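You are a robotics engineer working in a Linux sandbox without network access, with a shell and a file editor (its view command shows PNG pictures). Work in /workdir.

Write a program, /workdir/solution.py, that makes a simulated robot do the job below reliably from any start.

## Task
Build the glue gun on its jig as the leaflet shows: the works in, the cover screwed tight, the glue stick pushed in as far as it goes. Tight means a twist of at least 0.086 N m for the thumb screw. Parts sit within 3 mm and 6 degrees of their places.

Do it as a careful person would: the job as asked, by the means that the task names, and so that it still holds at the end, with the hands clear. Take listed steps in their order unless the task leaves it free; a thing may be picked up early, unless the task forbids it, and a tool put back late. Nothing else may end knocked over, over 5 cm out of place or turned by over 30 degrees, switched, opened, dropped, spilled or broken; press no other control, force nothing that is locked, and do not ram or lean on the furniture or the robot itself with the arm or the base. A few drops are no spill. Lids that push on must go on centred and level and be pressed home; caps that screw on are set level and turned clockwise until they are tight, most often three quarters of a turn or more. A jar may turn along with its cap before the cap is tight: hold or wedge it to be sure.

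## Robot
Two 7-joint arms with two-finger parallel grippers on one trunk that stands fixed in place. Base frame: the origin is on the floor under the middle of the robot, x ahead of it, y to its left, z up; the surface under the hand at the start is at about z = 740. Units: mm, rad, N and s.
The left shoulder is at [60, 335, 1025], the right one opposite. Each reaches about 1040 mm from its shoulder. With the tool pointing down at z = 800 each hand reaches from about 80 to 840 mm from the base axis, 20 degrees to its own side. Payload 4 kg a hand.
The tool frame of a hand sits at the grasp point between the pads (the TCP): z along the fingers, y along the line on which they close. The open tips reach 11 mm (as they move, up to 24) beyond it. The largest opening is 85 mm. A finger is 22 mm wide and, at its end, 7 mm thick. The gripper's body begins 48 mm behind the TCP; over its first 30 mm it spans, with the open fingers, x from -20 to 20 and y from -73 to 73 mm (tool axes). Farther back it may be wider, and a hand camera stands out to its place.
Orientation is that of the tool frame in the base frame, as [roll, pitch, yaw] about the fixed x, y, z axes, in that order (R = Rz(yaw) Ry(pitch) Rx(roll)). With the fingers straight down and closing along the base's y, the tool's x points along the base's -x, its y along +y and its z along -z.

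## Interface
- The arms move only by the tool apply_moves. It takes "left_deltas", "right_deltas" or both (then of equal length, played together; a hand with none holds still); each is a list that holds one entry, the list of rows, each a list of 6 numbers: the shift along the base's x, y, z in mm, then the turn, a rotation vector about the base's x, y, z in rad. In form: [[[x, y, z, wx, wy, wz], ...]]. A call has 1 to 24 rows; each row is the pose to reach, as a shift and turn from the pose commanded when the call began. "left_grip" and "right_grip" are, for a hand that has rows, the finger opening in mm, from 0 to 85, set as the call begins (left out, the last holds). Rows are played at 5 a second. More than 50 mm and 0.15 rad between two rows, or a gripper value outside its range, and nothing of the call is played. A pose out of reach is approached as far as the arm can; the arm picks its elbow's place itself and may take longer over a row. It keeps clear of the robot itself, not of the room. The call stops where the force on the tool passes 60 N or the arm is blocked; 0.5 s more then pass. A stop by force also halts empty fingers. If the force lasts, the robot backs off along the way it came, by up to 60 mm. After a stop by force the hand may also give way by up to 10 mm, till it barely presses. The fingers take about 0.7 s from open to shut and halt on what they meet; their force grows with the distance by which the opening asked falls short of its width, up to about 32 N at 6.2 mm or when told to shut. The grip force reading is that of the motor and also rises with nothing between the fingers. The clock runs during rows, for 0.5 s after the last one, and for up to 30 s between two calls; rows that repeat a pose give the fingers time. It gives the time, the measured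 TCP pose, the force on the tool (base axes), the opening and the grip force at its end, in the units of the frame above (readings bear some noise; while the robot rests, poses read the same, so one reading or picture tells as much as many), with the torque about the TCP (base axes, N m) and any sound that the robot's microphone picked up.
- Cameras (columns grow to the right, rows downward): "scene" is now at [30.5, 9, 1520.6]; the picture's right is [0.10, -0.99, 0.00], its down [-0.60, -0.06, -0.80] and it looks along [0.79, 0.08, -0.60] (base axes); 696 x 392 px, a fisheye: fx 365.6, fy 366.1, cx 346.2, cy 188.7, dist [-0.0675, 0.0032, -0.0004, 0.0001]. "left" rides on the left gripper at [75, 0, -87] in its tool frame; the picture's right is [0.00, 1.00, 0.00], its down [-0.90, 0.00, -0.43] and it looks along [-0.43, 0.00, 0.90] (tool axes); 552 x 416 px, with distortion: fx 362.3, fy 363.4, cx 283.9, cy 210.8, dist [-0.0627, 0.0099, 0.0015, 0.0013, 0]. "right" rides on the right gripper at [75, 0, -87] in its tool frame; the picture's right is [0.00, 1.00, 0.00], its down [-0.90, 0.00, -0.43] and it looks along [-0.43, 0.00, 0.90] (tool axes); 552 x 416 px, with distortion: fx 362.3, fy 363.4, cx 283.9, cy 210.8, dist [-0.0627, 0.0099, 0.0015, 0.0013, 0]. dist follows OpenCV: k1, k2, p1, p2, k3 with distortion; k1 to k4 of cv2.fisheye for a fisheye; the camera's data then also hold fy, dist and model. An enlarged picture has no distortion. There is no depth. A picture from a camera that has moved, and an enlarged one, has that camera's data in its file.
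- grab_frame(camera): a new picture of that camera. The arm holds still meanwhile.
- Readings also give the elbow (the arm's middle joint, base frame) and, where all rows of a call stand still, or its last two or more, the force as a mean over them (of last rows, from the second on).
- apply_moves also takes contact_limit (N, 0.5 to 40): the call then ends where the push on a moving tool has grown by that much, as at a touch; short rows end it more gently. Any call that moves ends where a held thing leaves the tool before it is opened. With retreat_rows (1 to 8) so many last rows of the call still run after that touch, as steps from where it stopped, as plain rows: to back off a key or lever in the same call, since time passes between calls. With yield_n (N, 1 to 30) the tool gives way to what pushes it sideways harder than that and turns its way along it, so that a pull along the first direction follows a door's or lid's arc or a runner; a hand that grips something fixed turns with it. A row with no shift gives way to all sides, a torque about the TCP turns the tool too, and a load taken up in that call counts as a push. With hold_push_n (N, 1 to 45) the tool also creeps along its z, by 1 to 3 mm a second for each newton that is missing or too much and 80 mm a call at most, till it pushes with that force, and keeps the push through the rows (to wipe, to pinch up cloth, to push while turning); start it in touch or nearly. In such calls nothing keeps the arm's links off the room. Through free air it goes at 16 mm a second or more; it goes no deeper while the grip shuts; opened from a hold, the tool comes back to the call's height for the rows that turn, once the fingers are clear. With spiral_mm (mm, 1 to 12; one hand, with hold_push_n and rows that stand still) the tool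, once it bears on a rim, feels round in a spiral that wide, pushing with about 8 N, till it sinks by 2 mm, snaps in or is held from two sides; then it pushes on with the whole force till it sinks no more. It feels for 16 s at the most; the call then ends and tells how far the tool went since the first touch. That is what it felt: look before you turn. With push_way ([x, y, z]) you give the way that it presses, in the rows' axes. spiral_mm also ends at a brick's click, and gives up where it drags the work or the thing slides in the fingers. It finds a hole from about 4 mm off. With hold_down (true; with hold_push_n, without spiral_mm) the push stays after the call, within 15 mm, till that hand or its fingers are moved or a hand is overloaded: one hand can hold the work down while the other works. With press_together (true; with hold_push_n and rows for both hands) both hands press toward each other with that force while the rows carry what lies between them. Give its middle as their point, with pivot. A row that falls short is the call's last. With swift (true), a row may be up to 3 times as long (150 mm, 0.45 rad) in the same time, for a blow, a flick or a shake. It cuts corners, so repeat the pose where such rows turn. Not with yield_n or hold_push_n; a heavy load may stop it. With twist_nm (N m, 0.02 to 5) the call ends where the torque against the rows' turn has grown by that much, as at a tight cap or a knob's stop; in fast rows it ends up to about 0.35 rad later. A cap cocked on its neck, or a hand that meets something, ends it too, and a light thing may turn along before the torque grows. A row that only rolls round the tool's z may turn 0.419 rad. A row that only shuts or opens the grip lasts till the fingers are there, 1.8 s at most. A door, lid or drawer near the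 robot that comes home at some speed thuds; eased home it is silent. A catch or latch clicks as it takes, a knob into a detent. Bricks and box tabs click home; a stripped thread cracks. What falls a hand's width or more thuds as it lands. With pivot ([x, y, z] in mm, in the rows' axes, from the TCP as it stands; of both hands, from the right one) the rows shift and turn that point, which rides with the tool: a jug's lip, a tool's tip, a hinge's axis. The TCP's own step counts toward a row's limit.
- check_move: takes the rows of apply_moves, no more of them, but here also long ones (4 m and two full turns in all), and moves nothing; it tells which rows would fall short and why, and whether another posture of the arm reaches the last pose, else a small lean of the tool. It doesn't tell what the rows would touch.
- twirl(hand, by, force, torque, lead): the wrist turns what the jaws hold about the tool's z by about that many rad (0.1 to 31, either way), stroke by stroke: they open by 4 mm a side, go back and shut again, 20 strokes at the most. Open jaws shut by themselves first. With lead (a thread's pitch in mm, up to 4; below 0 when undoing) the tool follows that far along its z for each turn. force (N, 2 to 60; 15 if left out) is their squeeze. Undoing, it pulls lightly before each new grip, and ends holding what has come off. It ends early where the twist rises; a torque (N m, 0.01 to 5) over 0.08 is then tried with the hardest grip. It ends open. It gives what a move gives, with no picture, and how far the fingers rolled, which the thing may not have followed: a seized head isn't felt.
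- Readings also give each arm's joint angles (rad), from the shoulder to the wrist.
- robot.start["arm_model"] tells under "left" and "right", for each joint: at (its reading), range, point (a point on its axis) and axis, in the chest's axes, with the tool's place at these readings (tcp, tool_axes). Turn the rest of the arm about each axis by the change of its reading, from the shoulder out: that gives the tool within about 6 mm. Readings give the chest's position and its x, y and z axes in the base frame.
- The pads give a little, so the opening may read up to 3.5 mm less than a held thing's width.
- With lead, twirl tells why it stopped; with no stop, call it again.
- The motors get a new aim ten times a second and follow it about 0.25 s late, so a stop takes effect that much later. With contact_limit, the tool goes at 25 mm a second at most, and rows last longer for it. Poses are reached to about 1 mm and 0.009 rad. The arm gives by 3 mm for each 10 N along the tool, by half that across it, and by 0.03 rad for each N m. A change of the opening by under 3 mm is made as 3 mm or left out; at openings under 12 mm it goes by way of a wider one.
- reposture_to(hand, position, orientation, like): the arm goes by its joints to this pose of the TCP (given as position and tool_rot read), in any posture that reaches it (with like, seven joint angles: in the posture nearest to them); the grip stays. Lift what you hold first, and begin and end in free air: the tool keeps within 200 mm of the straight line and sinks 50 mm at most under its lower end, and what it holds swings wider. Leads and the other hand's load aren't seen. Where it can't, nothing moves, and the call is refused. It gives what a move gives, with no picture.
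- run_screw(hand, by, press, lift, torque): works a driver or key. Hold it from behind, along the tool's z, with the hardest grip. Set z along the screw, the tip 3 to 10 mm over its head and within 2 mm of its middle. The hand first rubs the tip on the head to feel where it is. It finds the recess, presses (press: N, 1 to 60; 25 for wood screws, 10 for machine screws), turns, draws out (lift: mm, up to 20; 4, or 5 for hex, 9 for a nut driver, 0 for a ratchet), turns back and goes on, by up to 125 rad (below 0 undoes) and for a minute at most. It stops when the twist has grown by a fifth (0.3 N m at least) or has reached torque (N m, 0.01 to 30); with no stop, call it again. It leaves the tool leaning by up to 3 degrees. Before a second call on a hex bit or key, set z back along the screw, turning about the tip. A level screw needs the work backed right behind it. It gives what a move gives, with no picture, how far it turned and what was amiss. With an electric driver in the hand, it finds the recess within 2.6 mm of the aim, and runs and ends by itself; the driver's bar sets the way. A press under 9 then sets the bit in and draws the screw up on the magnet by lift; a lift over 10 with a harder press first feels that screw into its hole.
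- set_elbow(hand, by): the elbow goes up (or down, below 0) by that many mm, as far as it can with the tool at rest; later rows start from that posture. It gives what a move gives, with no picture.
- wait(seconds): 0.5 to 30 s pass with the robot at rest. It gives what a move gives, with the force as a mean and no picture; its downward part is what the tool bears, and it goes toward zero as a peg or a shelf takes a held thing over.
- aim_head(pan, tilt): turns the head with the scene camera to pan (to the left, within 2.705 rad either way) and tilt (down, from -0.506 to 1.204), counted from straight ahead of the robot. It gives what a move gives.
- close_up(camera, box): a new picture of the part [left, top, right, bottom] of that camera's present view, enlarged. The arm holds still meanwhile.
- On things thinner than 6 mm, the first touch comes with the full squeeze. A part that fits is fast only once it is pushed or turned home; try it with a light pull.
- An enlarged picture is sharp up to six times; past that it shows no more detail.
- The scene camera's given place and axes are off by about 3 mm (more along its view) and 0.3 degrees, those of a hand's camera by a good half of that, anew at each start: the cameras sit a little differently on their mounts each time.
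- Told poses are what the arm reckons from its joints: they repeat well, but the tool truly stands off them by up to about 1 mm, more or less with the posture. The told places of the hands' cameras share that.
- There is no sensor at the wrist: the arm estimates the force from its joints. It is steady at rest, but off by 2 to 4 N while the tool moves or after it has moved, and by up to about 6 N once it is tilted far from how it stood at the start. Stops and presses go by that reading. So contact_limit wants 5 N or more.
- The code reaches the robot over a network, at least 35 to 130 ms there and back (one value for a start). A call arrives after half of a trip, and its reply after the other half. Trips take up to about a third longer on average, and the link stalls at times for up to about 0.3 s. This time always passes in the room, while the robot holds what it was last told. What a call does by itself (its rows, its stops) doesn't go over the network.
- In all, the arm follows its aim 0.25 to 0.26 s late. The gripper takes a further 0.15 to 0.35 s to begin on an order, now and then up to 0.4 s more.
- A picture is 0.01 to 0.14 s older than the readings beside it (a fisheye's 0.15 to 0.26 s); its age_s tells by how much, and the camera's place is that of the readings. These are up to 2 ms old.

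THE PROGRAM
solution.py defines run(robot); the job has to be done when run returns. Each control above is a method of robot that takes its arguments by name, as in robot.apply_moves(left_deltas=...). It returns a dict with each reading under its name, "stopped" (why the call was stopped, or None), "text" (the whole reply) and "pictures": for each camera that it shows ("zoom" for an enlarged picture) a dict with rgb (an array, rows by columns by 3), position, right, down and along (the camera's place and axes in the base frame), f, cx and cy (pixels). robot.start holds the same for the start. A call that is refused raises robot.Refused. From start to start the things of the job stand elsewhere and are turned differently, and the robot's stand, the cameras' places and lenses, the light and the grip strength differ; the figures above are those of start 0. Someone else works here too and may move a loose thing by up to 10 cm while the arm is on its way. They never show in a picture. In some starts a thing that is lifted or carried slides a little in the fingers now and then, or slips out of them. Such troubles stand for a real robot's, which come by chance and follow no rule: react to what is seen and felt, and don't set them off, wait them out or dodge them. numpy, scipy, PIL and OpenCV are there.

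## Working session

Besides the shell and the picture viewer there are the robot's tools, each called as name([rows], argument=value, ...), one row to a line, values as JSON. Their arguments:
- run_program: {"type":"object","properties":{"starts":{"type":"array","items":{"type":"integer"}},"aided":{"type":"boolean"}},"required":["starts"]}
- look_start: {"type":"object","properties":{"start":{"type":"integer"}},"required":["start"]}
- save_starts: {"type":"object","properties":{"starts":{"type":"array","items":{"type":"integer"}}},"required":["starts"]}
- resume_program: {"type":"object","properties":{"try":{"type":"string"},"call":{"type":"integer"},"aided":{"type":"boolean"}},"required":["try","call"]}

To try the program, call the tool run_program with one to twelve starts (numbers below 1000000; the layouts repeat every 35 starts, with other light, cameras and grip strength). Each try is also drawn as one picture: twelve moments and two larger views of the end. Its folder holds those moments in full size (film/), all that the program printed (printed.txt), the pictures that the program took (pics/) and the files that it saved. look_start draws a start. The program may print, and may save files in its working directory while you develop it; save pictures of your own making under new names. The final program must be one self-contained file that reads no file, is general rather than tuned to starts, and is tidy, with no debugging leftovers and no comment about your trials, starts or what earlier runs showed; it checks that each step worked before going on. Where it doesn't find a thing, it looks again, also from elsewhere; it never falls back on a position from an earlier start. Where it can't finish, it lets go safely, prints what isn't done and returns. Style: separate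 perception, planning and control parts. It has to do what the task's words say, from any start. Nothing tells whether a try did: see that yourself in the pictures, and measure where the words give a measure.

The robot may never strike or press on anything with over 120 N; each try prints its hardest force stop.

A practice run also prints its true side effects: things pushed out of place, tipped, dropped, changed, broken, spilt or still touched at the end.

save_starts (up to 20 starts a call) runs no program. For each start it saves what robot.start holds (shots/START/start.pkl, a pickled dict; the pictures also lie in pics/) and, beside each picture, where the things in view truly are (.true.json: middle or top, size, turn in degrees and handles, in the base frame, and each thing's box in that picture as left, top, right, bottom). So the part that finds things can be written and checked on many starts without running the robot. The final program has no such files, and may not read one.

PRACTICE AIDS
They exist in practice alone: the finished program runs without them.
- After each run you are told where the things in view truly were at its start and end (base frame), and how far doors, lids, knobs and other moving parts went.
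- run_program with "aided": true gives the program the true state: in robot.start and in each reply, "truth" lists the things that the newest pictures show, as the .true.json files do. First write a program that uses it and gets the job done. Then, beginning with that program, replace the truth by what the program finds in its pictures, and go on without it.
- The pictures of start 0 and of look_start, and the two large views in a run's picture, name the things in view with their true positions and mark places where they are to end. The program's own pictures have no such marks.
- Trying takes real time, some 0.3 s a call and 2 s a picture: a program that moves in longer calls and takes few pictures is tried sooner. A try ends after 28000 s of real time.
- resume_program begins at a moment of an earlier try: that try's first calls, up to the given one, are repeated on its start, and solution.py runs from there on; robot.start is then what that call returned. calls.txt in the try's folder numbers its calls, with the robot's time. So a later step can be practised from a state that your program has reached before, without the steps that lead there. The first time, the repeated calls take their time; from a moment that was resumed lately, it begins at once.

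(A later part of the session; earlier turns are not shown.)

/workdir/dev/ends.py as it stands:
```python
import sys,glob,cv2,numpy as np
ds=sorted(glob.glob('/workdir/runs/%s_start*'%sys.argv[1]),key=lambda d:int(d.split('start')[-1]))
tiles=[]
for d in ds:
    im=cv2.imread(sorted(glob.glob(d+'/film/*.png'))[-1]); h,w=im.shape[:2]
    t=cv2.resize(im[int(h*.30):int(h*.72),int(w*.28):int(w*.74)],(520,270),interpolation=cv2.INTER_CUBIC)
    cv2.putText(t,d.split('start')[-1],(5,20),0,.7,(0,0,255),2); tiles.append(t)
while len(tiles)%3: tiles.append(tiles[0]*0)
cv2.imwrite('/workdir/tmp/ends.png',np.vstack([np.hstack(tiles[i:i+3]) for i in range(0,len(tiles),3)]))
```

```bash
cd /workdir && for d in runs/055_*; do echo "== $d"; cat $d/printed.txt | head -5; grep -E "NOTFOUND|FAILED|LAY|SHORT|NONE|!|TROUBLE|SCOOP|MISSING|error stick" $d/log.txt | cut -c1-170; done; python dev/ends.py 055
```

```text
== runs/055_start105
t 2174 calls 989 real 3848 cpu 504 MB 415
 225 c108    ! apply_moves stopped in row 7 (left hand): the held thing left the tool; the commanded pose is now the measured one ()
 225 c108   TRAVEL SHORT left [-24.2 167.1  24.7   1.3   4.1 -48.3] goal [731.9 -82.  825.6] [705.7  48.   66.2  40.1] roll -33.17
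 225 c108  LAY DOWN 0.00
 234 c114   measure guide NOTFOUND (0.40 0.01 True) at [710.6  81.4 762.6] moved [0. 0. 0.] up (-0.01 -0.07 -1.00) (n12 n13)
 718 c348    ! apply_moves stopped in row 8 (left hand): the held thing left the tool; the commanded pose is now the measured one ()
 718 c348   TRAVEL SHORT left [ 0.2 -0.6  4.8 -0.1 -0.  -0.1] goal [662.5 -67.1 819.6] [692.8 -41.9  70.   18.5] roll -60.39
 718 c348  LAY DOWN 0.00
 728 c354   measure cell NOTFOUND (0.61 0.00 False) at [664.6 -78.2 765.4] moved [0. 0. 0.] up (-0.71 0.00 -0.71) (n55 n56)
2131 c974   error stick ([ 0.4 -1.2 -1.3] [ 0.   0.  -1.1]) 
== runs/055_start108
t 2285 calls 1093 real 3936 cpu 454 MB 365
1172 c574  LAY DOWN 22.10
2247 c1079   error stick ([ 0.9 -1.1 -0.7] [ 0.   0.  -1.4]) 
== runs/055_start109
t 1560 calls 726 real 2901 cpu 304 MB 369
1522 c712   error stick ([ 1.1 -0.1 -0.4] [ 0.   0.1 -1.8]) 
== runs/055_start110
t 1897 calls 902 real 3382 cpu 433 MB 435
 889 c415    ! apply_moves stopped in row 4 (right hand): the held thing left the tool; the commanded pose is now the measured one ()
 889 c415   TRAVEL SHORT right [  26.4 -252.    40.5   -0.1    0.   -23.7] goal [458.6   8.6 798.4] [529.5 -20.6  52.   32. ] roll 27.10
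 889 c415  LAY DOWN 0.00
 897 c421   measure screw 1 NOTFOUND (0.12 0.00 True) at [ 473.7 -247.8  748. ] moved [0. 0. 0.] up (-1.00 0.00 0.00) (n84 n85)
1223 c583  PICK FAILED ((0.70 34.51) (0.78 1.41)) width 12.70 0.00
1261 c594  PICK FAILED ((0.69 19.56) (0.57 1.20)) width 12.70 0.00
1298 c605    ! apply_moves stopped in row 5 (left hand): the held thing left the tool; the commanded pose is now the measured one ()
1298 c605   TRAVEL SHORT left [ 115.5 -142.3   47.4   -4.1   20.9  150.3] goal [443.   -7.  801.1] [519.5 105.5  49.5  26.2] roll -125.08
1298 c605  LAY DOWN 0.00
1306 c611   measure screw 2 NOTFOUND (0.29 0.38 True) at [ 548.7 -158.2  747.7] moved [0. 0. 0.] up (-0.96 0.25 0.09) (n107 n108)
1881 c897   error stick ([ 0.1 -0.  -0.1] [ 0.   0.  -1.8]) 
== runs/055_start111
t 1968 calls 868 real 3584 cpu 441 MB 423
 130 c63    ! apply_moves stopped in row 15 (left hand): the held thing left the tool; the commanded pose is now the measured one ()
 130 c63   TRAVEL SHORT left [-1.6  4.1 23.4  0.2  0.3  1.2] goal [734.5  99.5 824.9] [670.4  34.5  65.   31.7] roll 29.22
 130 c63  LAY DOWN 0.00
 139 c69   measure sleeve NOTFOUND (0.65 0.00 False) at [737.5 103.8 769.2] moved [0. 0. 0.] up (0.00 -0.01 -1.00) (n2 n3)
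 867 c395  PICK FAILED ((0.75 30.65) (0.71 0.60)) width 22.80 0.00
1133 c513    ! apply_moves stopped in row 1 (left hand): the held thing left the tool; the commanded pose is now the measured one ()
1137 c515  PICK FAILED ((0.63 29.55) (0.54 0.50)) width 22.80 0.00
1178 c527  PICK FAILED ((0.75 22.09) (1.10 0.14)) width 12.90 0.00
1215 c538  PICK FAILED ((0.74 35.48) (0.79 0.22)) width 22.80 14.40
1226 c543  SCOOP (right 24.00 10.14)
1249 c551  LAY DOWN 23.20
1861 c827   error stick ([ 6.7 -0.  -0.1] [ 0.   0.  -1.1]) 
1928 c854   error stick ([ 1.2 -0.  -0.4] [ 0.   0.1 -0.6]) 
== runs/055_start112
t 1770 calls 811 real 3239 cpu 397 MB 428
 253 c122    ! apply_moves stopped in row 6 (left hand): the held thing left the tool; the commanded pose is now the measured one ()
 253 c122   TRAVEL SHORT left [-14.3  59.3  23.4   0.3   0.1   3.5] goal [682.2 -31.5 824.8] [ 659.1 -127.9   61.    38.8] roll -136.19
 253 c122  LAY DOWN 0.00
 262 c128   measure carriage NOTFOUND (0.42 0.07 True) at [675.5  28.4 786.7] moved [0. 0. 0.] up (0.01 -0.00 -1.00) (n17 n18)
1730 c797   error stick ([ 1.  -0.1 -0.3] [ 0.   0.1 -1.8]) 
== runs/055_start44
t 1765 calls 818 real 3197 cpu 391 MB 369
1094 c496  PICK FAILED ((0.71 34.81) (0.41 0.27)) width 12.90 0.00
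1727 c804   error stick ([ 0.8 -0.  -0. ] [ 0.   0.  -1.4]) 
== runs/055_start45
t 1831 calls 783 real 3339 cpu 333 MB 359
1793 c769   error stick ([-0.2 -0.  -0.2] [ 0.   0.1 -1.4]) 
== runs/055_start47
t 1991 calls 900 real 3650 cpu 431 MB 422
 534 c247    ! apply_moves stopped in row 19 (left hand): the held thing left the tool; the commanded pose is now the measured one ()
 534 c247   TRAVEL SHORT left [ 28.5  57.1  50.2 -15.1  -3.3   6.7] goal [435. -15. 799.] [539.3 -30.5  78.7  62.7] roll -11.92
 534 c247  LAY DOWN 0.00
 544 c253   measure charging module NOTFOUND (0.23 0.00 True) at [478.2  53.1 751.3] moved [0. 0. 0.] up (-0.22 -0.16 -0.96) (n42 n43)
1582 c727  plan screw NONE 22.3s
1582 c727  plan screw NONE 36.0s
1582 c727  SCOOP (right 24.00 13.75)
1622 c734  PICK FAILED ((0.72 33.69) (0.59 0.78)) width 28.10 22.40
1954 c886   error stick ([ 0.  -0.  -0.3] [ 0.   0.1 -1.1]) 
== runs/055_start51
t 1965 calls 922 real 4106 cpu 327 MB 344
 546 c264  LAY DOWN 13.30
1927 c908   error stick ([-0.   0.  -0.2] [ 0.   0.  -1.7]) 
== runs/055_start90
t 1465 calls 679 real 2729 cpu 308 MB 370
 666 c309  PICK FAILED ((0.80 431.60) (1.24 0.24)) width 49.00 None
1428 c665   error stick ([ 0.7 -0.  -0.1] [ 0.   0.  -0.5]) 
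== runs/055_start92
t 1813 calls 842 real 3838 cpu 285 MB 374
1772 c827   error stick ([ 0.2 -0.2 -1.4] [ 0.   0.  -0.6]) 
```

View /workdir/tmp/ends.png

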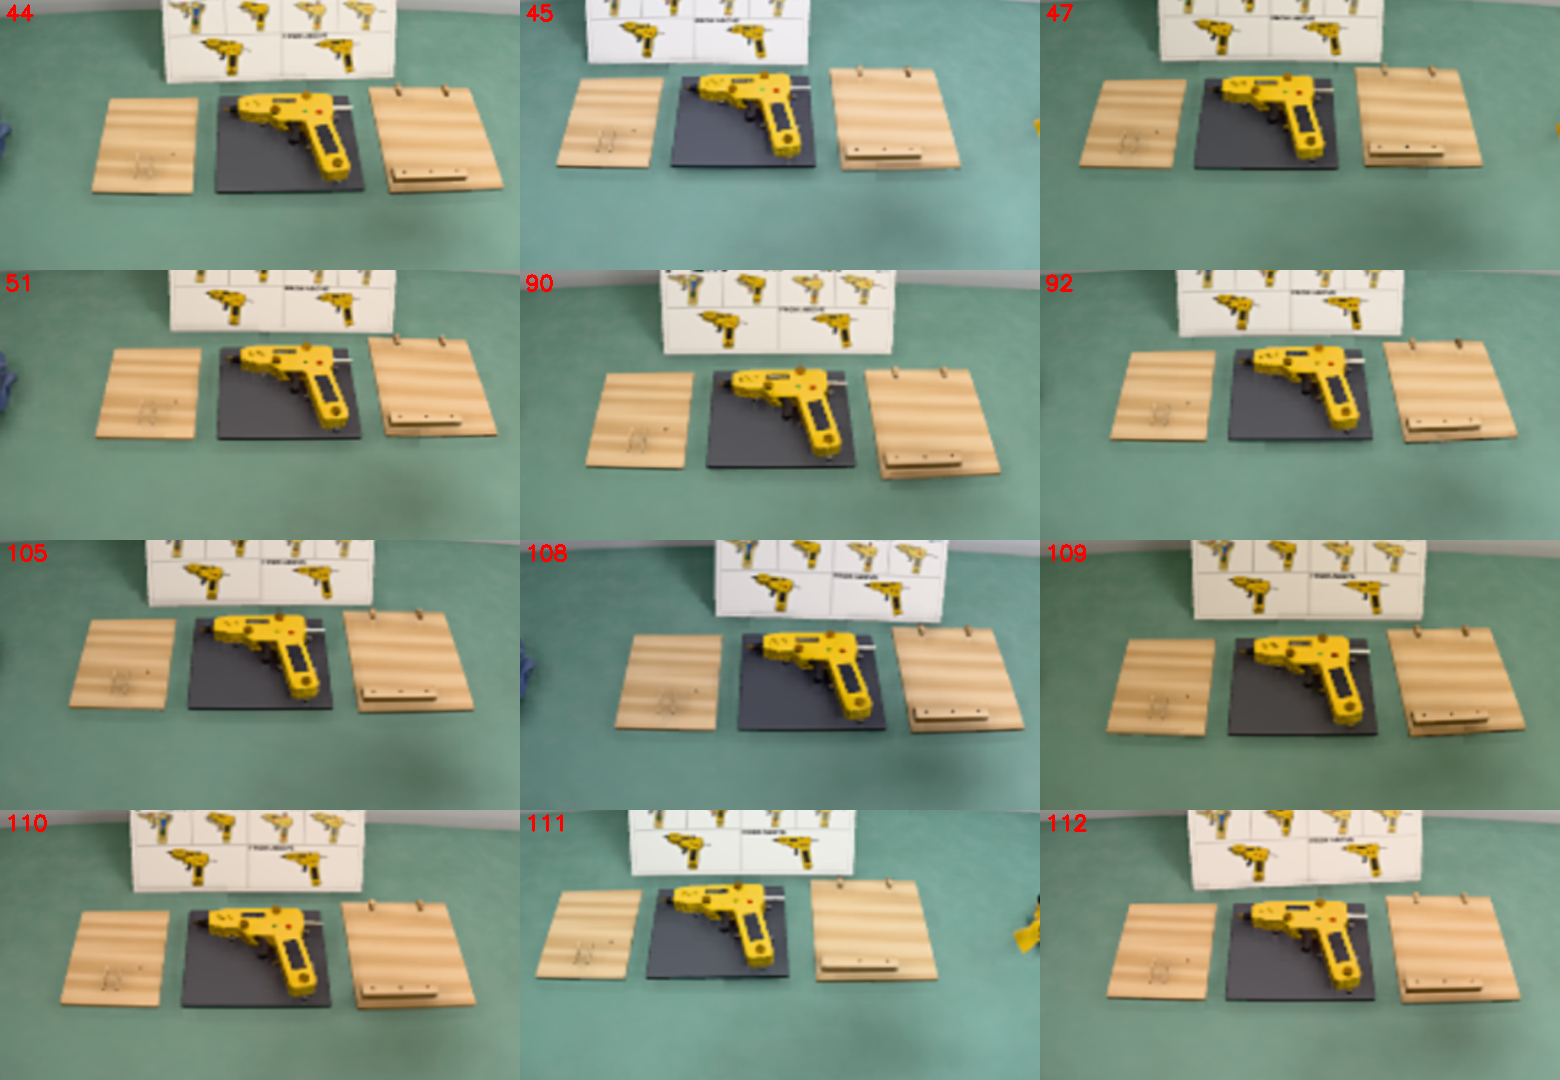

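```bash
cd /workdir && cat src/70_job.py
```

```text
# ======================================================================================
# The job: looking
# ======================================================================================


class Stuck(Exception):
    """A step that cannot be done."""


class Bench:
    """The robot at its table: brings arms out and home, and looks for things."""

    def __init__(self, robot):
        self.robot, self.world = robot, World()
        self.arms = {side: Arm(robot, side) for side in SIGNS}
        self.arm, self.head = self.arms["left"], None

    def ground(self, *left_out):
        return Ground(self.world, *left_out)

    def park(self, *arms):
        for arm in arms:
            if gap(arm.pose, arm.home)[0] > 10:
                arm.travel(arm.home, self.ground())

    def other(self):
        """The arm that is not at work."""
        return next(arm for arm in self.arms.values() if arm is not self.arm)

    def use(self, side):
        """The arm of a side, with the other one out of its way."""
        self.arm = self.arms[side]
        self.park(self.other())
        return self.arm

    def prepare(self):
        """Calibrate the cameras and find everything."""
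        self.park(*self.arms.values())
        for arm in self.arms.values():
            for aside in (0, 120, 240):
                if aside:
                    arm.travel(moved(arm.home, -aside * SIGNS[arm.side] * Y), self.ground())
                if arm.calibrate() > 0.55:
                    break
            self.park(arm)
        self.head, housing = Head(self.robot), self.world["housing"]
        self.find_large_things()
        rough = housing.centre
        T = refine(housing.kind, housing.pose, self.views_of(rough, 230, 115), 13, 1.5, 0.3)
        housing.pose, housing.placed = level_at(T, JIG_TOP), True
        self.head.correction = shift(*housing.centre - rough)
        for thing in self.world.known(housing):
            thing.pose = self.head.correction @ thing.pose
        self.world["jig"].pose = housing.pose
        for side, arm in self.arms.items():
            sign = SIGNS[side]
            arm.home[1, 3] = sign * min(sign * arm.home[1, 3], sign * self.world.middle[1] + 420)
        self.park(*self.arms.values())
        self.find_small_things()

    def find_large_things(self):
        world = self.world
        things = [world[name] for name in LARGE if name != "jig"]
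        for thing in things:
            thing.pose = thing.pose if thing.placed else None
        world.clutter = []
        for middle, radius in (((620, 0), 560), ((680, 150), 420), ((680, -150), 420)):
            wide = self.head.look(np.r_[middle, JIG_TOP], radius)
            find_fixtures(world, wide, self.head.look)
            world.clutter = world.clutter or find_clutter(world, wide)
            if all(thing.pose is not None for thing in things):
                return
        missing = [thing.name for thing in things if thing.pose is None]
        if missing != ["cover"]:
            raise Stuck("found no " + ", no ".join(missing))

    def find_small_things(self):
        world = self.world
        loose = [t for t in world.things.values() if not t.placed and t.name not in LARGE]
        rows = ([self.head.look(world.middle + (x, y, 0), 160) for y in range(-450, 451, 150)]
                for x in (-40, -290, 150))
        find_parts(world, loose, rows)

    def survey(self, _):
        """Find all loose things anew with the head camera."""
        self.park(*self.arms.values())
        self.find_large_things()
        self.find_small_things()

    def scan(self, part):
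        """Search the table for a part with the hand cameras."""
        spots = itertools.product((360, 180, 0, -180, -360), (50, -110, -250))
        find_parts(self.world, [part], (self.views_of(self.world.middle + (x, y, 0), 290, 150, 1)
                                        for y, x in spots))

    def views_of(self, point, distance, radius, count=2, axis=0 * Z):
        """Pictures of a point that one hand takes from different sides."""
        ground = self.ground()
        costs = {side: plan_view(side, arm.aim, point, distance, [], ground)[1]
                 - 2 * (arm is self.arm) for side, arm in self.arms.items()}
        arm, views, eyes = self.use(min(costs, key=costs.get)), [], []
        for _ in range(count + 2):
            goal, cost = plan_view(arm.side, arm.aim, point, distance, eyes, ground, axis)
            if len(views) < count and np.isfinite(cost):
                eyes.append(apply(goal, CAMERA))
                arm.travel(goal, ground, 85)
                view = arm.look(point, radius)
                view.pose = moved(view.pose, Z * np.median(arm.height_errors))
                views += [view] * bool(view.off_centre(point) < 0.3)
        return views

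    def inspect(self, part):
        """Measure a part and what lies around it from near by; returns whether it is there."""
        world, spot, rise = self.world, part.centre, None
        if part.name == "stick" and world.uppermost.overlaps(part.shape, part.pose):
            spot = apply(world["housing"].pose, (105, 0, BORE))
        distance, radius = (230, 115) if part.shape.reach > 60 else (180, 55)
        axis = part.pose[:3, 0] * (part.name == "stick")
        views = self.views_of(spot, distance, radius, axis=axis)
        if not views:
            return False
        anchor = world["jig"] if part.name == "cover" else world.uppermost
        if anchor in world.near(spot, 40):
            rise = remeasure_anchor(world, anchor, spot, views)
        T = measure_part(world, part, views)
        if T is None:
            return False
        part.pose, part.sure = T, True
        for thing in world.known(part):
            guessed = not (thing.sure or thing.placed or thing.name in FIXTURES)
            if guessed and thing.overlaps(part.shape, T):
                thing.pose = None
        flat = lying_flat(world, part) if rise is None else None
        if flat is not None:
            part.pose, rise = flat, apply(flat, part.shape.centre)[2] - part.centre[2]
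        if rise is not None:
            self.arm.height_errors.append(np.median(self.arm.height_errors) + rise)
        remeasure_around(world, part, views)
        return True

    def gauge_gun(self):
        """Measure anew where the gun lies."""
        gun = self.world.uppermost
        remeasure_anchor(self.world, gun, gun.centre, self.views_of(gun.centre, 250, 130))

    def locate(self, part):
        """Measure a part where it was last seen, or else search for it."""
        if part.pose is not None and self.inspect(part):
            return
        for search in (self.survey, self.scan) * 2:
            part.pose = None
            search(part)
            for guess in part.guesses[:3]:
                part.pose, part.sure = guess, False
                if self.inspect(part):
                    return
        part.pose = None
        raise Stuck(f"the {part.name} is nowhere to be seen")


# ======================================================================================
# The job: handling
# ======================================================================================

HOVER = 30.0


class Handler:
    """Picks parts up, puts them in or down, and works on them."""

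    def __init__(self, bench):
        self.bench, self.world = bench, bench.world
        self.part = self.in_hand = self.width = None

    @property
    def arm(self):
        return self.bench.arm

    def straddle(self, part, transfer):
        """Bring the open fingers round a part; returns its pose in the hand if that worked."""
        arm, shape = self.bench.use(transfer.side), part.shape
        T, others = transfer.start, self.world.blockers(part, part.centre)
        above = moved(backed(T @ transfer.grasp, 12), 23 * Z)
        if not arm.travel(above, self.bench.ground(), transfer.opening):
            return None
        view = arm.look(apply(T @ transfer.grasp, 15 * Z), min(25 + shape.reach, 90))
        T = fit(shape, T, [view], (1, 1, 0.3, 0.01, 0.01, 1 / shape.reach), NEAR_REACHES, others)
        part.quality = evidence(shape, T, [view], others), gap(T, transfer.start)  # DBG
        if evidence(shape, T, [view], others)[0] < 0.3:
            return None
        hand = T @ transfer.grasp
        arm.feel(line(arm.aim, backed(hand, 12), 5) + line(backed(hand, 12), hand, 3), 9)
        x, _, z = apply(inverse(hand), arm.pose[:3, 3])
        if np.hypot(x, z) < 2.5:
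            return shift(-x, 0, -z) @ inverse(transfer.grasp)
        self.arm.withdraw()
        return None

    def pick(self, part, transfer):
        """Grip a part and lift it; returns whether it came along."""
        in_hand = self.straddle(part, transfer)
        if in_hand is not None:
            width = self.arm.jaws(0)
            rough = transfer.end is None
            if abs(width - transfer.width) < 1.5 or rough and width > 3:
                self.part, self.width = part, round(width, 0) if rough else transfer.width
                self.note_grip(in_hand)
                self.arm.move(moved(self.arm.aim, 25 * Z), 8)
                if self.holds():
                    return True
            self.release(transfer.opening)
        part.sure = False
        return False

    def note_grip(self, in_hand):
        self.in_hand, self.arm.load = in_hand, apply(in_hand, self.part.shape.corners)

    def holds(self):
        """Whether the part is still between the fingers; if so, its pose is brought up to date."""
        there = abs(self.arm.width - self.width) < 3
        if there:
            self.part.pose = self.arm.pose @ self.in_hand
        return there

    def release(self, opening):
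        self.arm.jaws(opening)
        self.part, self.arm.load = None, np.zeros((0, 3))
        self.arm.withdraw()

    def hand_for(self, T):
        """The hand pose that brings the held part to T."""
        return T @ inverse(self.in_hand)

    def carry(self, T):
        """Take the held part to T; returns whether it got there."""
        return self.arm.travel(self.hand_for(T), self.bench.ground(self.part)) and self.holds()

    def sight(self, anchor, goal, doubt):
        """Hover over a goal, and measure the held part and its anchor in the same picture.

        The cover hovers to one side, as it would hide the housing.
        Returns the goal as corrected, or None if the part cannot be brought there.
        """
        arm, part = self.arm, self.part
        aside = 70 * SIGNS[arm.side] * Y * bool(anchor and part.name == "cover")
        if not self.carry(moved(goal, HOVER * Z + aside)):
            return None
        point = apply(arm.pose, 15 * Z) - 0.4 * HOVER * Z
        view = arm.look(point, min(30 + part.shape.reach, 90))
        part.pose = measure_held(part, arm.pose, view, doubt)
        self.note_grip(inverse(arm.pose) @ part.pose)
        if anchor:
            tie = inverse(anchor.pose) @ goal
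            remeasure_anchor(self.world, anchor, point, [view])
            goal = anchor.pose @ tie
        hand = self.hand_for(goal)[None]
        ground = self.bench.ground(part)
        cost = (ground.cramp(moved(hand, 2 * Z), self.width, self.width + 1)
                + ground.strain(arm.side, moved(hand, 20 * Z) @ shift(z=8)))
        return goal if np.isfinite(cost).all() else None

    def lower(self, T, beyond):
        """Lower the held part until it touches or is beyond T; returns how far above T it is."""
        arm, hand = self.arm, self.hand_for(T)
        arm.touch(pose(arm.aim[:3, :3], np.r_[arm.aim[:2, 3], hand[2, 3] - beyond]), 9)
        return arm.pose[2, 3] - hand[2, 3]

    def wiggle(self, pivot):
        """Feel around with the part barely pressed down, so that it can drop in."""
        arm, degrees = self.arm, min(3, 120 / self.part.shape.reach)
        base = moved(arm.aim, Z * (arm.pose[2, 3] - arm.aim[2, 3] - 0.5))
        offsets = [turn_about(pivot, Z, degrees * k) for k in (0, 0.5, -0.5, 1, -1)]
        offsets += [shift(*point) for point in circle(0 * Z, Z, 2.6, 8)] + [np.eye(4)]
        arm.follow([offset @ base for offset in offsets for _ in range(2)])

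    def insert(self, goal, slack):
        """Lower the held part into its opening, trying spot after spot; returns if it went in."""
        arm, hand, name = self.arm, self.hand_for(goal), self.part.kind.name
        entry, level = ENTRIES[name], HOVER - 4
        search = Search(apply(hand, CAMERA) - goal[:3, 3], entry)
        for _ in range(9):
            arm.move(moved(hand, search.next_aim() + level * Z), 10)
            tried, height = (arm.pose - hand)[:3, 3] * (1, 1, 0), self.lower(goal, 2)
            if entry.inside - 1 < height < entry.caught and name != "screw" and self.holds():
                self.wiggle(goal[:3, 3])
                height = self.lower(goal, 2)
            if height <= entry.inside + slack or not self.holds():
                break
            search.missed(tried, height < entry.caught)
            level = max(entry.free, height + 2.5)
            arm.move(moved(arm.aim, Z * (hand[2, 3] + level - arm.aim[2, 3])), 5)
        return height <= entry.inside + slack

    def put(self, transfer):
        """Put the held part where the transfer ends; returns whether it found its way there."""
        arm, goal = self.arm, transfer.end
        for attempt in range(3):
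            goal = self.sight(transfer.anchor, goal, attempt > 0)
            if goal is None:
                break
            if not transfer.anchor:
                arm.move(moved(self.hand_for(goal), (HOVER - 4) * Z))
                self.lower(goal, 0.5)
            there = not transfer.anchor or self.insert(goal, 0.5 * attempt)
            if not self.holds():
                break
            if there:
                arm.ease(Z)
                self.release(opening_for(self.width, True))
                return True
        self.lay_down()
        return False

    @contextmanager
    def jig_held(self):
        """Hold the jig down with the free hand, so that a push on the gun does not slide it."""
        bench, helper, gun = self.bench, self.bench.other(), self.world["housing"].pose
        ground = bench.ground(self.part)
        _, hand = plan_press(apply(gun, JIG_HOLD), ground, [helper.side], gun[:3, 0])
        arrived = helper.travel(moved(hand, 10 * Z), ground, 0)
        if arrived and helper.touch(moved(hand, -8 * Z), 8, 2):
            helper.bear_down(25)
        try:
            yield
        finally:
            helper.withdraw()
            bench.park(helper)

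    def feed(self, transfer):
        """Thread the held stick into the rear of the gun; returns whether it went in."""
        housing, aloft = self.world["housing"], shift(-105, 0, 6)
        tie = inverse(housing.pose) @ transfer.end
        if self.sight(self.world["cover"], housing.pose @ aloft @ tie, True) is not None:
            start, way = housing.pose @ tie, -housing.pose[:3, 0]
            if self.carry(start):
                with self.jig_held():
                    if self.thread(self.hand_for(start), way):
                        self.drive(moved(self.hand_for(start), (STICK_OUT - STICK_HOME) * way), way)
                        return True
        self.lay_down()
        return False

    def thread(self, hand, way):
        """Feel for the opening with the stick's tip, and push it through the guide."""
        arm = self.arm
        for offset in (0 * Z, *circle(0 * Z, way, 4.4, 6), *circle(0 * Z, way, 9, 8)):
            start, depth = moved(hand, offset), np.inf
            arm.move(start, 6)
            for force in (10, 18, 26):
                if depth > STICK_OUT - GUIDE_MOUTH and self.holds():
                    arm.touch(moved(start, (50 + force) * way), force, 3)
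                    depth = (arm.pose - start)[:3, 3] @ way
                    if depth > 45 and self.holds():
                        return True
            if not self.holds():
                break
            arm.move(start, 6)
        return False

    def drive(self, home, way):
        """Push the held stick on until it stops, the hand then being at home, and let it go."""
        arm = self.arm
        arm.move(moved(home, way * (way @ (arm.aim - home)[:3, 3])), 2)
        for force in itertools.takewhile(lambda _: self.holds(), (13, 18, 24, 30)):
            before = arm.pose
            arm.touch(moved(home, (10 + force) * way), force, 3 if force < 15 else 2)
            short = way @ (home - arm.pose)[:3, 3]
            if short < -4 or short < 3 and gap(arm.pose, before)[0] < 1.5:
                break
        arm.ease(way)
        self.release(opening_for(self.width, True))

    def push_stick(self, stick, transfer):
        """Grip the stick where it juts out of the gun, and push it further in."""
        in_hand = self.straddle(stick, transfer)
        if in_hand is not None:
            with self.jig_held():
                self.arm.jaws(0)
                self.part, self.width, self.in_hand = stick, transfer.width, in_hand
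                self.drive(self.hand_for(transfer.end), -self.world["housing"].pose[:3, 0])

    def lay_down(self):
        """Set whatever the hand holds down on a free spot, the same way up."""
        part = self.part
        if self.holds():
            T = plan_rest(self.world, part, self.arm.side, self.in_hand, self.width)
            self.carry(moved(T, HOVER * Z))
        if self.holds():
            self.lower(T, 8)
        if not self.holds():
            T = self.arm.pose @ self.in_hand
            below = Relief(self.world.bodies(part), 0.0).under(apply(T, part.shape.points))
            part.pose = part.kind.resting(T, np.percentile(below, 80))
        part.sure = False
        self.release(self.width + 15)

    def press(self, side, hand, force):
        """Press down with the shut fingers from a hand pose."""
        arm = self.bench.use(side)
        if arm.travel(moved(hand, 8 * Z), self.bench.ground(), 0):
            arm.touch(moved(hand, -30 * Z), force, 2)
            self.arm.withdraw()

    def swing(self, part, transfer):
        """Push a part that turns on a pin to where the transfer ends, between the open fingers."""
        if self.straddle(part, transfer) is not None:
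            self.arm.move(transfer.end @ transfer.grasp, 1.5)
            self.arm.withdraw()

    def stroke(self, point, first, degrees):
        """Turn a screw clockwise, let go and swing back; returns whether the fingers held it."""
        arm, upright = self.arm, first[2, 2] < -0.9999
        angles = np.linspace(0, degrees, int(np.ceil(degrees / (22 if upright else 8))) + 1)
        poses = [turn_about(point, Z, -angle) @ first for angle in angles]
        held = abs(arm.jaws(0) - 16) < 2 and not arm.follow(poses[1:]) and abs(arm.width - 16) < 2
        arm.jaws(25)
        return held and not arm.follow(poses[-2::-1] + [first])

    def turn_screw(self, screw, boss, count):
        """Give a screw count turns; returns whether it then stands still under a full grip."""
        world, ground = self.world, self.bench.ground(screw)
        cover = world["cover"]
        point = apply(cover.pose, (*boss, 0))
        strokes = plan_strokes(point, ground, self.arm.side)
        if strokes is None:
            raise Stuck(f"no hand can turn the {screw.name}")
        arm = self.bench.use(strokes.side)

        def look():
            view = arm.look(point + HEAD * Z, 42)
            remeasure_anchor(world, cover, point, [view])
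            return knurl_phase(view, apply(cover.pose, (*boss, HEAD)))

        if not arm.travel(moved(strokes.first, 20 * Z), self.bench.ground(), 25):
            return False
        look()
        first = moved(strokes.first, apply(cover.pose, (*boss, 0)) - point)
        point, phases = apply(cover.pose, (*boss, 0)), []
        arm.move(moved(first, 18 * Z))
        arm.touch(first, 9)
        sweeps = [strokes.sweep] * int(np.ceil(360 * count / strokes.sweep))
        if gap(arm.pose, first)[0] < 2.5 and all(self.stroke(point, first, s) for s in sweeps):
            screw.pose = world["housing"].pose @ screw_at(boss, 0)
            phases = [look() for _ in range(2) if self.stroke(point, first, 50)]
        self.arm.withdraw()
        return len(phases) == 2 and alike(*phases) > 0.5


# ======================================================================================
# The job: its steps
# ======================================================================================


class Job:
    def __init__(self, robot):
        self.bench = Bench(robot)
        self.world, self.hands = self.bench.world, Handler(self.bench)

    @property
    def gun(self):
        return self.world["housing"].pose

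    def error(self, part, place):
        """The shift and the turn (degrees) by which a part is off a place, in the gun's frame."""
        T = part.kind.nearest(inverse(self.gun) @ part.pose, place)
        return np.split(difference(T, place) * np.repeat([1, 180 / np.pi], 3), 2)

    def within(self, part, place, aside, above, degrees):
        offset, turned = self.error(part, place)
        return (np.hypot(*offset[:2]) < aside and offset[2] < above
                and np.linalg.norm(turned) < degrees)

    def bring(self, part, places, done, put=None, sides=tuple(SIGNS)):
        """Move a part to places in the gun's frame until done() holds; returns the tries made."""
        bench, shunned, misses = self.bench, {side: [] for side in SIGNS}, 0
        part.placed = False
        for tries in range(14):
            bench.locate(part)
            if done():
                part.placed = True
                return tries
            goal = Place([self.gun @ place for place in places], self.world.uppermost, sides)
            ground, side = bench.ground(part), bench.arm.side
            proper = partial(plan_transfer, part.kind, part.pose, goal,
                             stages_for(self.world, part), ground, side, shunned)
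            rough = partial(plan_scoop, part, ground, side, shunned)
            transfer = (proper() or rough()) if misses < 3 else (rough() or proper())
            misses %= 3
            if transfer is None:
                part.pose = None if tries % 2 else part.pose
                part.sure = False
            elif not self.hands.pick(part, transfer):
                shunned[transfer.side].append(transfer.start @ transfer.grasp)
                misses += 1
            elif transfer.end is None:
                self.hands.lay_down()
            elif not (put if put and transfer.final else self.hands.put)(transfer):
                shunned[transfer.side].append(transfer.end @ transfer.grasp)
        raise Stuck(f"the {part.name} does not get to its place")

    def fit_work(self, name):
        """Put one of the works into the housing; returns whether it had to be moved."""
        part, seat = self.world[name], seat_of(name)
        above, degrees = {"cell": (7, 10), "trigger": (1.8, 25)}.get(name, (1.6, 5))
        tries = self.bring(part, [shift(z=4.5 * (name == "cell")) @ seat],
                           lambda: self.within(part, seat, 2.2, above, degrees))
        if name == "cell":
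            self.press_cell()
        if name == "trigger":
            self.align_trigger(3.5)
        return tries > 0

    def press_cell(self):
        cell, seat = self.world["cell"], seat_of("cell")
        for force in (22, 32, 40, 40, 40, None):
            if self.within(cell, seat, 2.2, 1.2, 2):
                return
            if force:
                T = cell.kind.nearest(cell.pose, self.gun @ seat)
                point = apply(T, (0, np.clip(600 * T[2, 1], -22, 22), 0)) + 9 * Z
                sides = self.bench.arm.side, self.bench.other().side
                side, hand = plan_press(point, self.bench.ground(cell), sides)
                self.hands.press(side, hand, force)
                cell.pose = self.gun @ seat
                self.bench.locate(cell)
        raise Stuck("the cell does not go home")

    def align_trigger(self, tolerance):
        """Swing the trigger on its pin until it points as the leaflet shows."""
        bench, trigger, seat = self.bench, self.world["trigger"], seat_of("trigger")
        shunned = {side: [] for side in SIGNS}
        for attempt in range(8):
            angle = self.error(trigger, seat)[1][2]
            if abs(angle) < tolerance + 0.25 * attempt:
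                return
            goal = turn_about(trigger.pose[:3, 3], Z, -angle - 2.2 * np.sign(angle)) @ trigger.pose
            transfer = plan_transfer(LEVER, trigger.pose, Place([goal]), [],
                                     bench.ground(trigger), bench.arm.side, shunned, True)
            if transfer:
                self.hands.swing(trigger, transfer)
                shunned[transfer.side].append(transfer.start @ transfer.grasp)
            bench.inspect(trigger)
        raise Stuck("the trigger stays askew")

    def check_works(self):
        for _ in range(4):
            if not any([self.fit_work(name) for name in WORKS]):
                return
        raise Stuck("the works do not stay in their places")

    def fit_cover(self):
        bench, cover, seat = self.bench, self.world["cover"], shift(z=COVER_TOP)
        checked = False

        def make_ready():
            nonlocal checked
            bench.locate(cover)
            checked = np.linalg.norm(cover.centre - self.world["housing"].centre) > 160
            if checked:
                self.check_works()

        def put(transfer):
            if not checked:
                self.hands.lay_down()
            elif self.hands.put(transfer):
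                return True
            make_ready()
            return False

        def seated():
            heights = apply(cover.pose, np.c_[BOSSES, np.zeros(3)])[:, 2] - JIG_TOP - COVER_TOP
            cover.heights = heights  # DBG
            return self.within(cover, seat, 4, 3, 3) and heights.max() < 1.5

        make_ready()
        self.bring(cover, [seat], seated, put)
        cover.pose = level_at(cover.pose, JIG_TOP + COVER_TOP)
        cover.placed = False
        self.world.move(self.world["housing"], cover.pose @ inverse(seat))
        cover.placed = True

    def fit_screw(self, screw, boss):
        seat, still = screw_at(boss, 0), False
        for _ in range(8):
            self.bring(screw, [screw_at(boss, LET_GO)], lambda: self.within(screw, seat, 5, 12, 20))
            rise = self.error(screw, seat)[0][2]
            if still and rise < 2.5:
                return
            still = self.hands.turn_screw(screw, boss, np.clip(rise / PITCH + 0.6, 0.8, 7))
        raise Stuck(f"the {screw.name} does not get tight")

    def fit_stick(self):
        bench, stick, home = self.bench, self.world["stick"], stick_at(STICK_HOME)
        shunned, sides = {side: [] for side in SIGNS}, ["left" if self.gun[1, 0] > 0 else "right"]

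        for _ in range(4):
            self.bring(stick, [stick_at(STICK_OUT), stick_at(20), home],
                       lambda: self.world.threaded(stick.pose), self.hands.feed, sides)
            if self.error(stick, home)[0][0] < 1.8:
                return
            transfer = plan_transfer(stick.kind, stick.pose, Place([self.gun @ home], None, sides),
                                     [], bench.ground(stick), bench.arm.side, shunned, True)
            if transfer:
                self.hands.push_stick(stick, transfer)
        raise Stuck("the stick does not go home")

    def finish(self):
        if not any(self.bench.inspect(self.world["trigger"]) for _ in range(3)):
            raise Stuck("the trigger is not to be seen")
        self.align_trigger(2.5)

    def steps(self):
        yield "the survey of the table", self.bench.prepare
        for name in WORKS:
            yield "the " + name, partial(self.fit_work, name)
        yield "the cover", self.fit_cover
        for screw, boss in zip(self.world.screws, BOSSES):
            yield "the " + screw.name, partial(self.fit_screw, screw, boss)
        yield "the glue stick", self.fit_stick
        yield "the last check of the trigger", self.finish

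    def trouble_with(self, action):
        """Carry out an action; returns what kept it from its end, if anything did."""
        try:
            action()
        except Exception as reason:
            return reason
        return None

    def let_go(self):
        if self.hands.part:
            self.hands.lay_down()
        self.bench.park(*self.bench.arms.values())

    def run(self):
        steps, failures = list(self.steps()), 0
        while steps and failures < 2:
            trouble = self.trouble_with(steps[0][1])
            if trouble:
                failures += 1
                self.trouble_with(self.let_go)
                self.trouble_with(self.bench.gauge_gun)
            else:
                steps, failures = steps[1:], 0
        if steps:
            print(f"Stopped: {trouble}. Not done:", ", ".join(name for name, _ in steps))
        self.trouble_with(self.let_go)


def run(robot):
    Job(robot).run()
```

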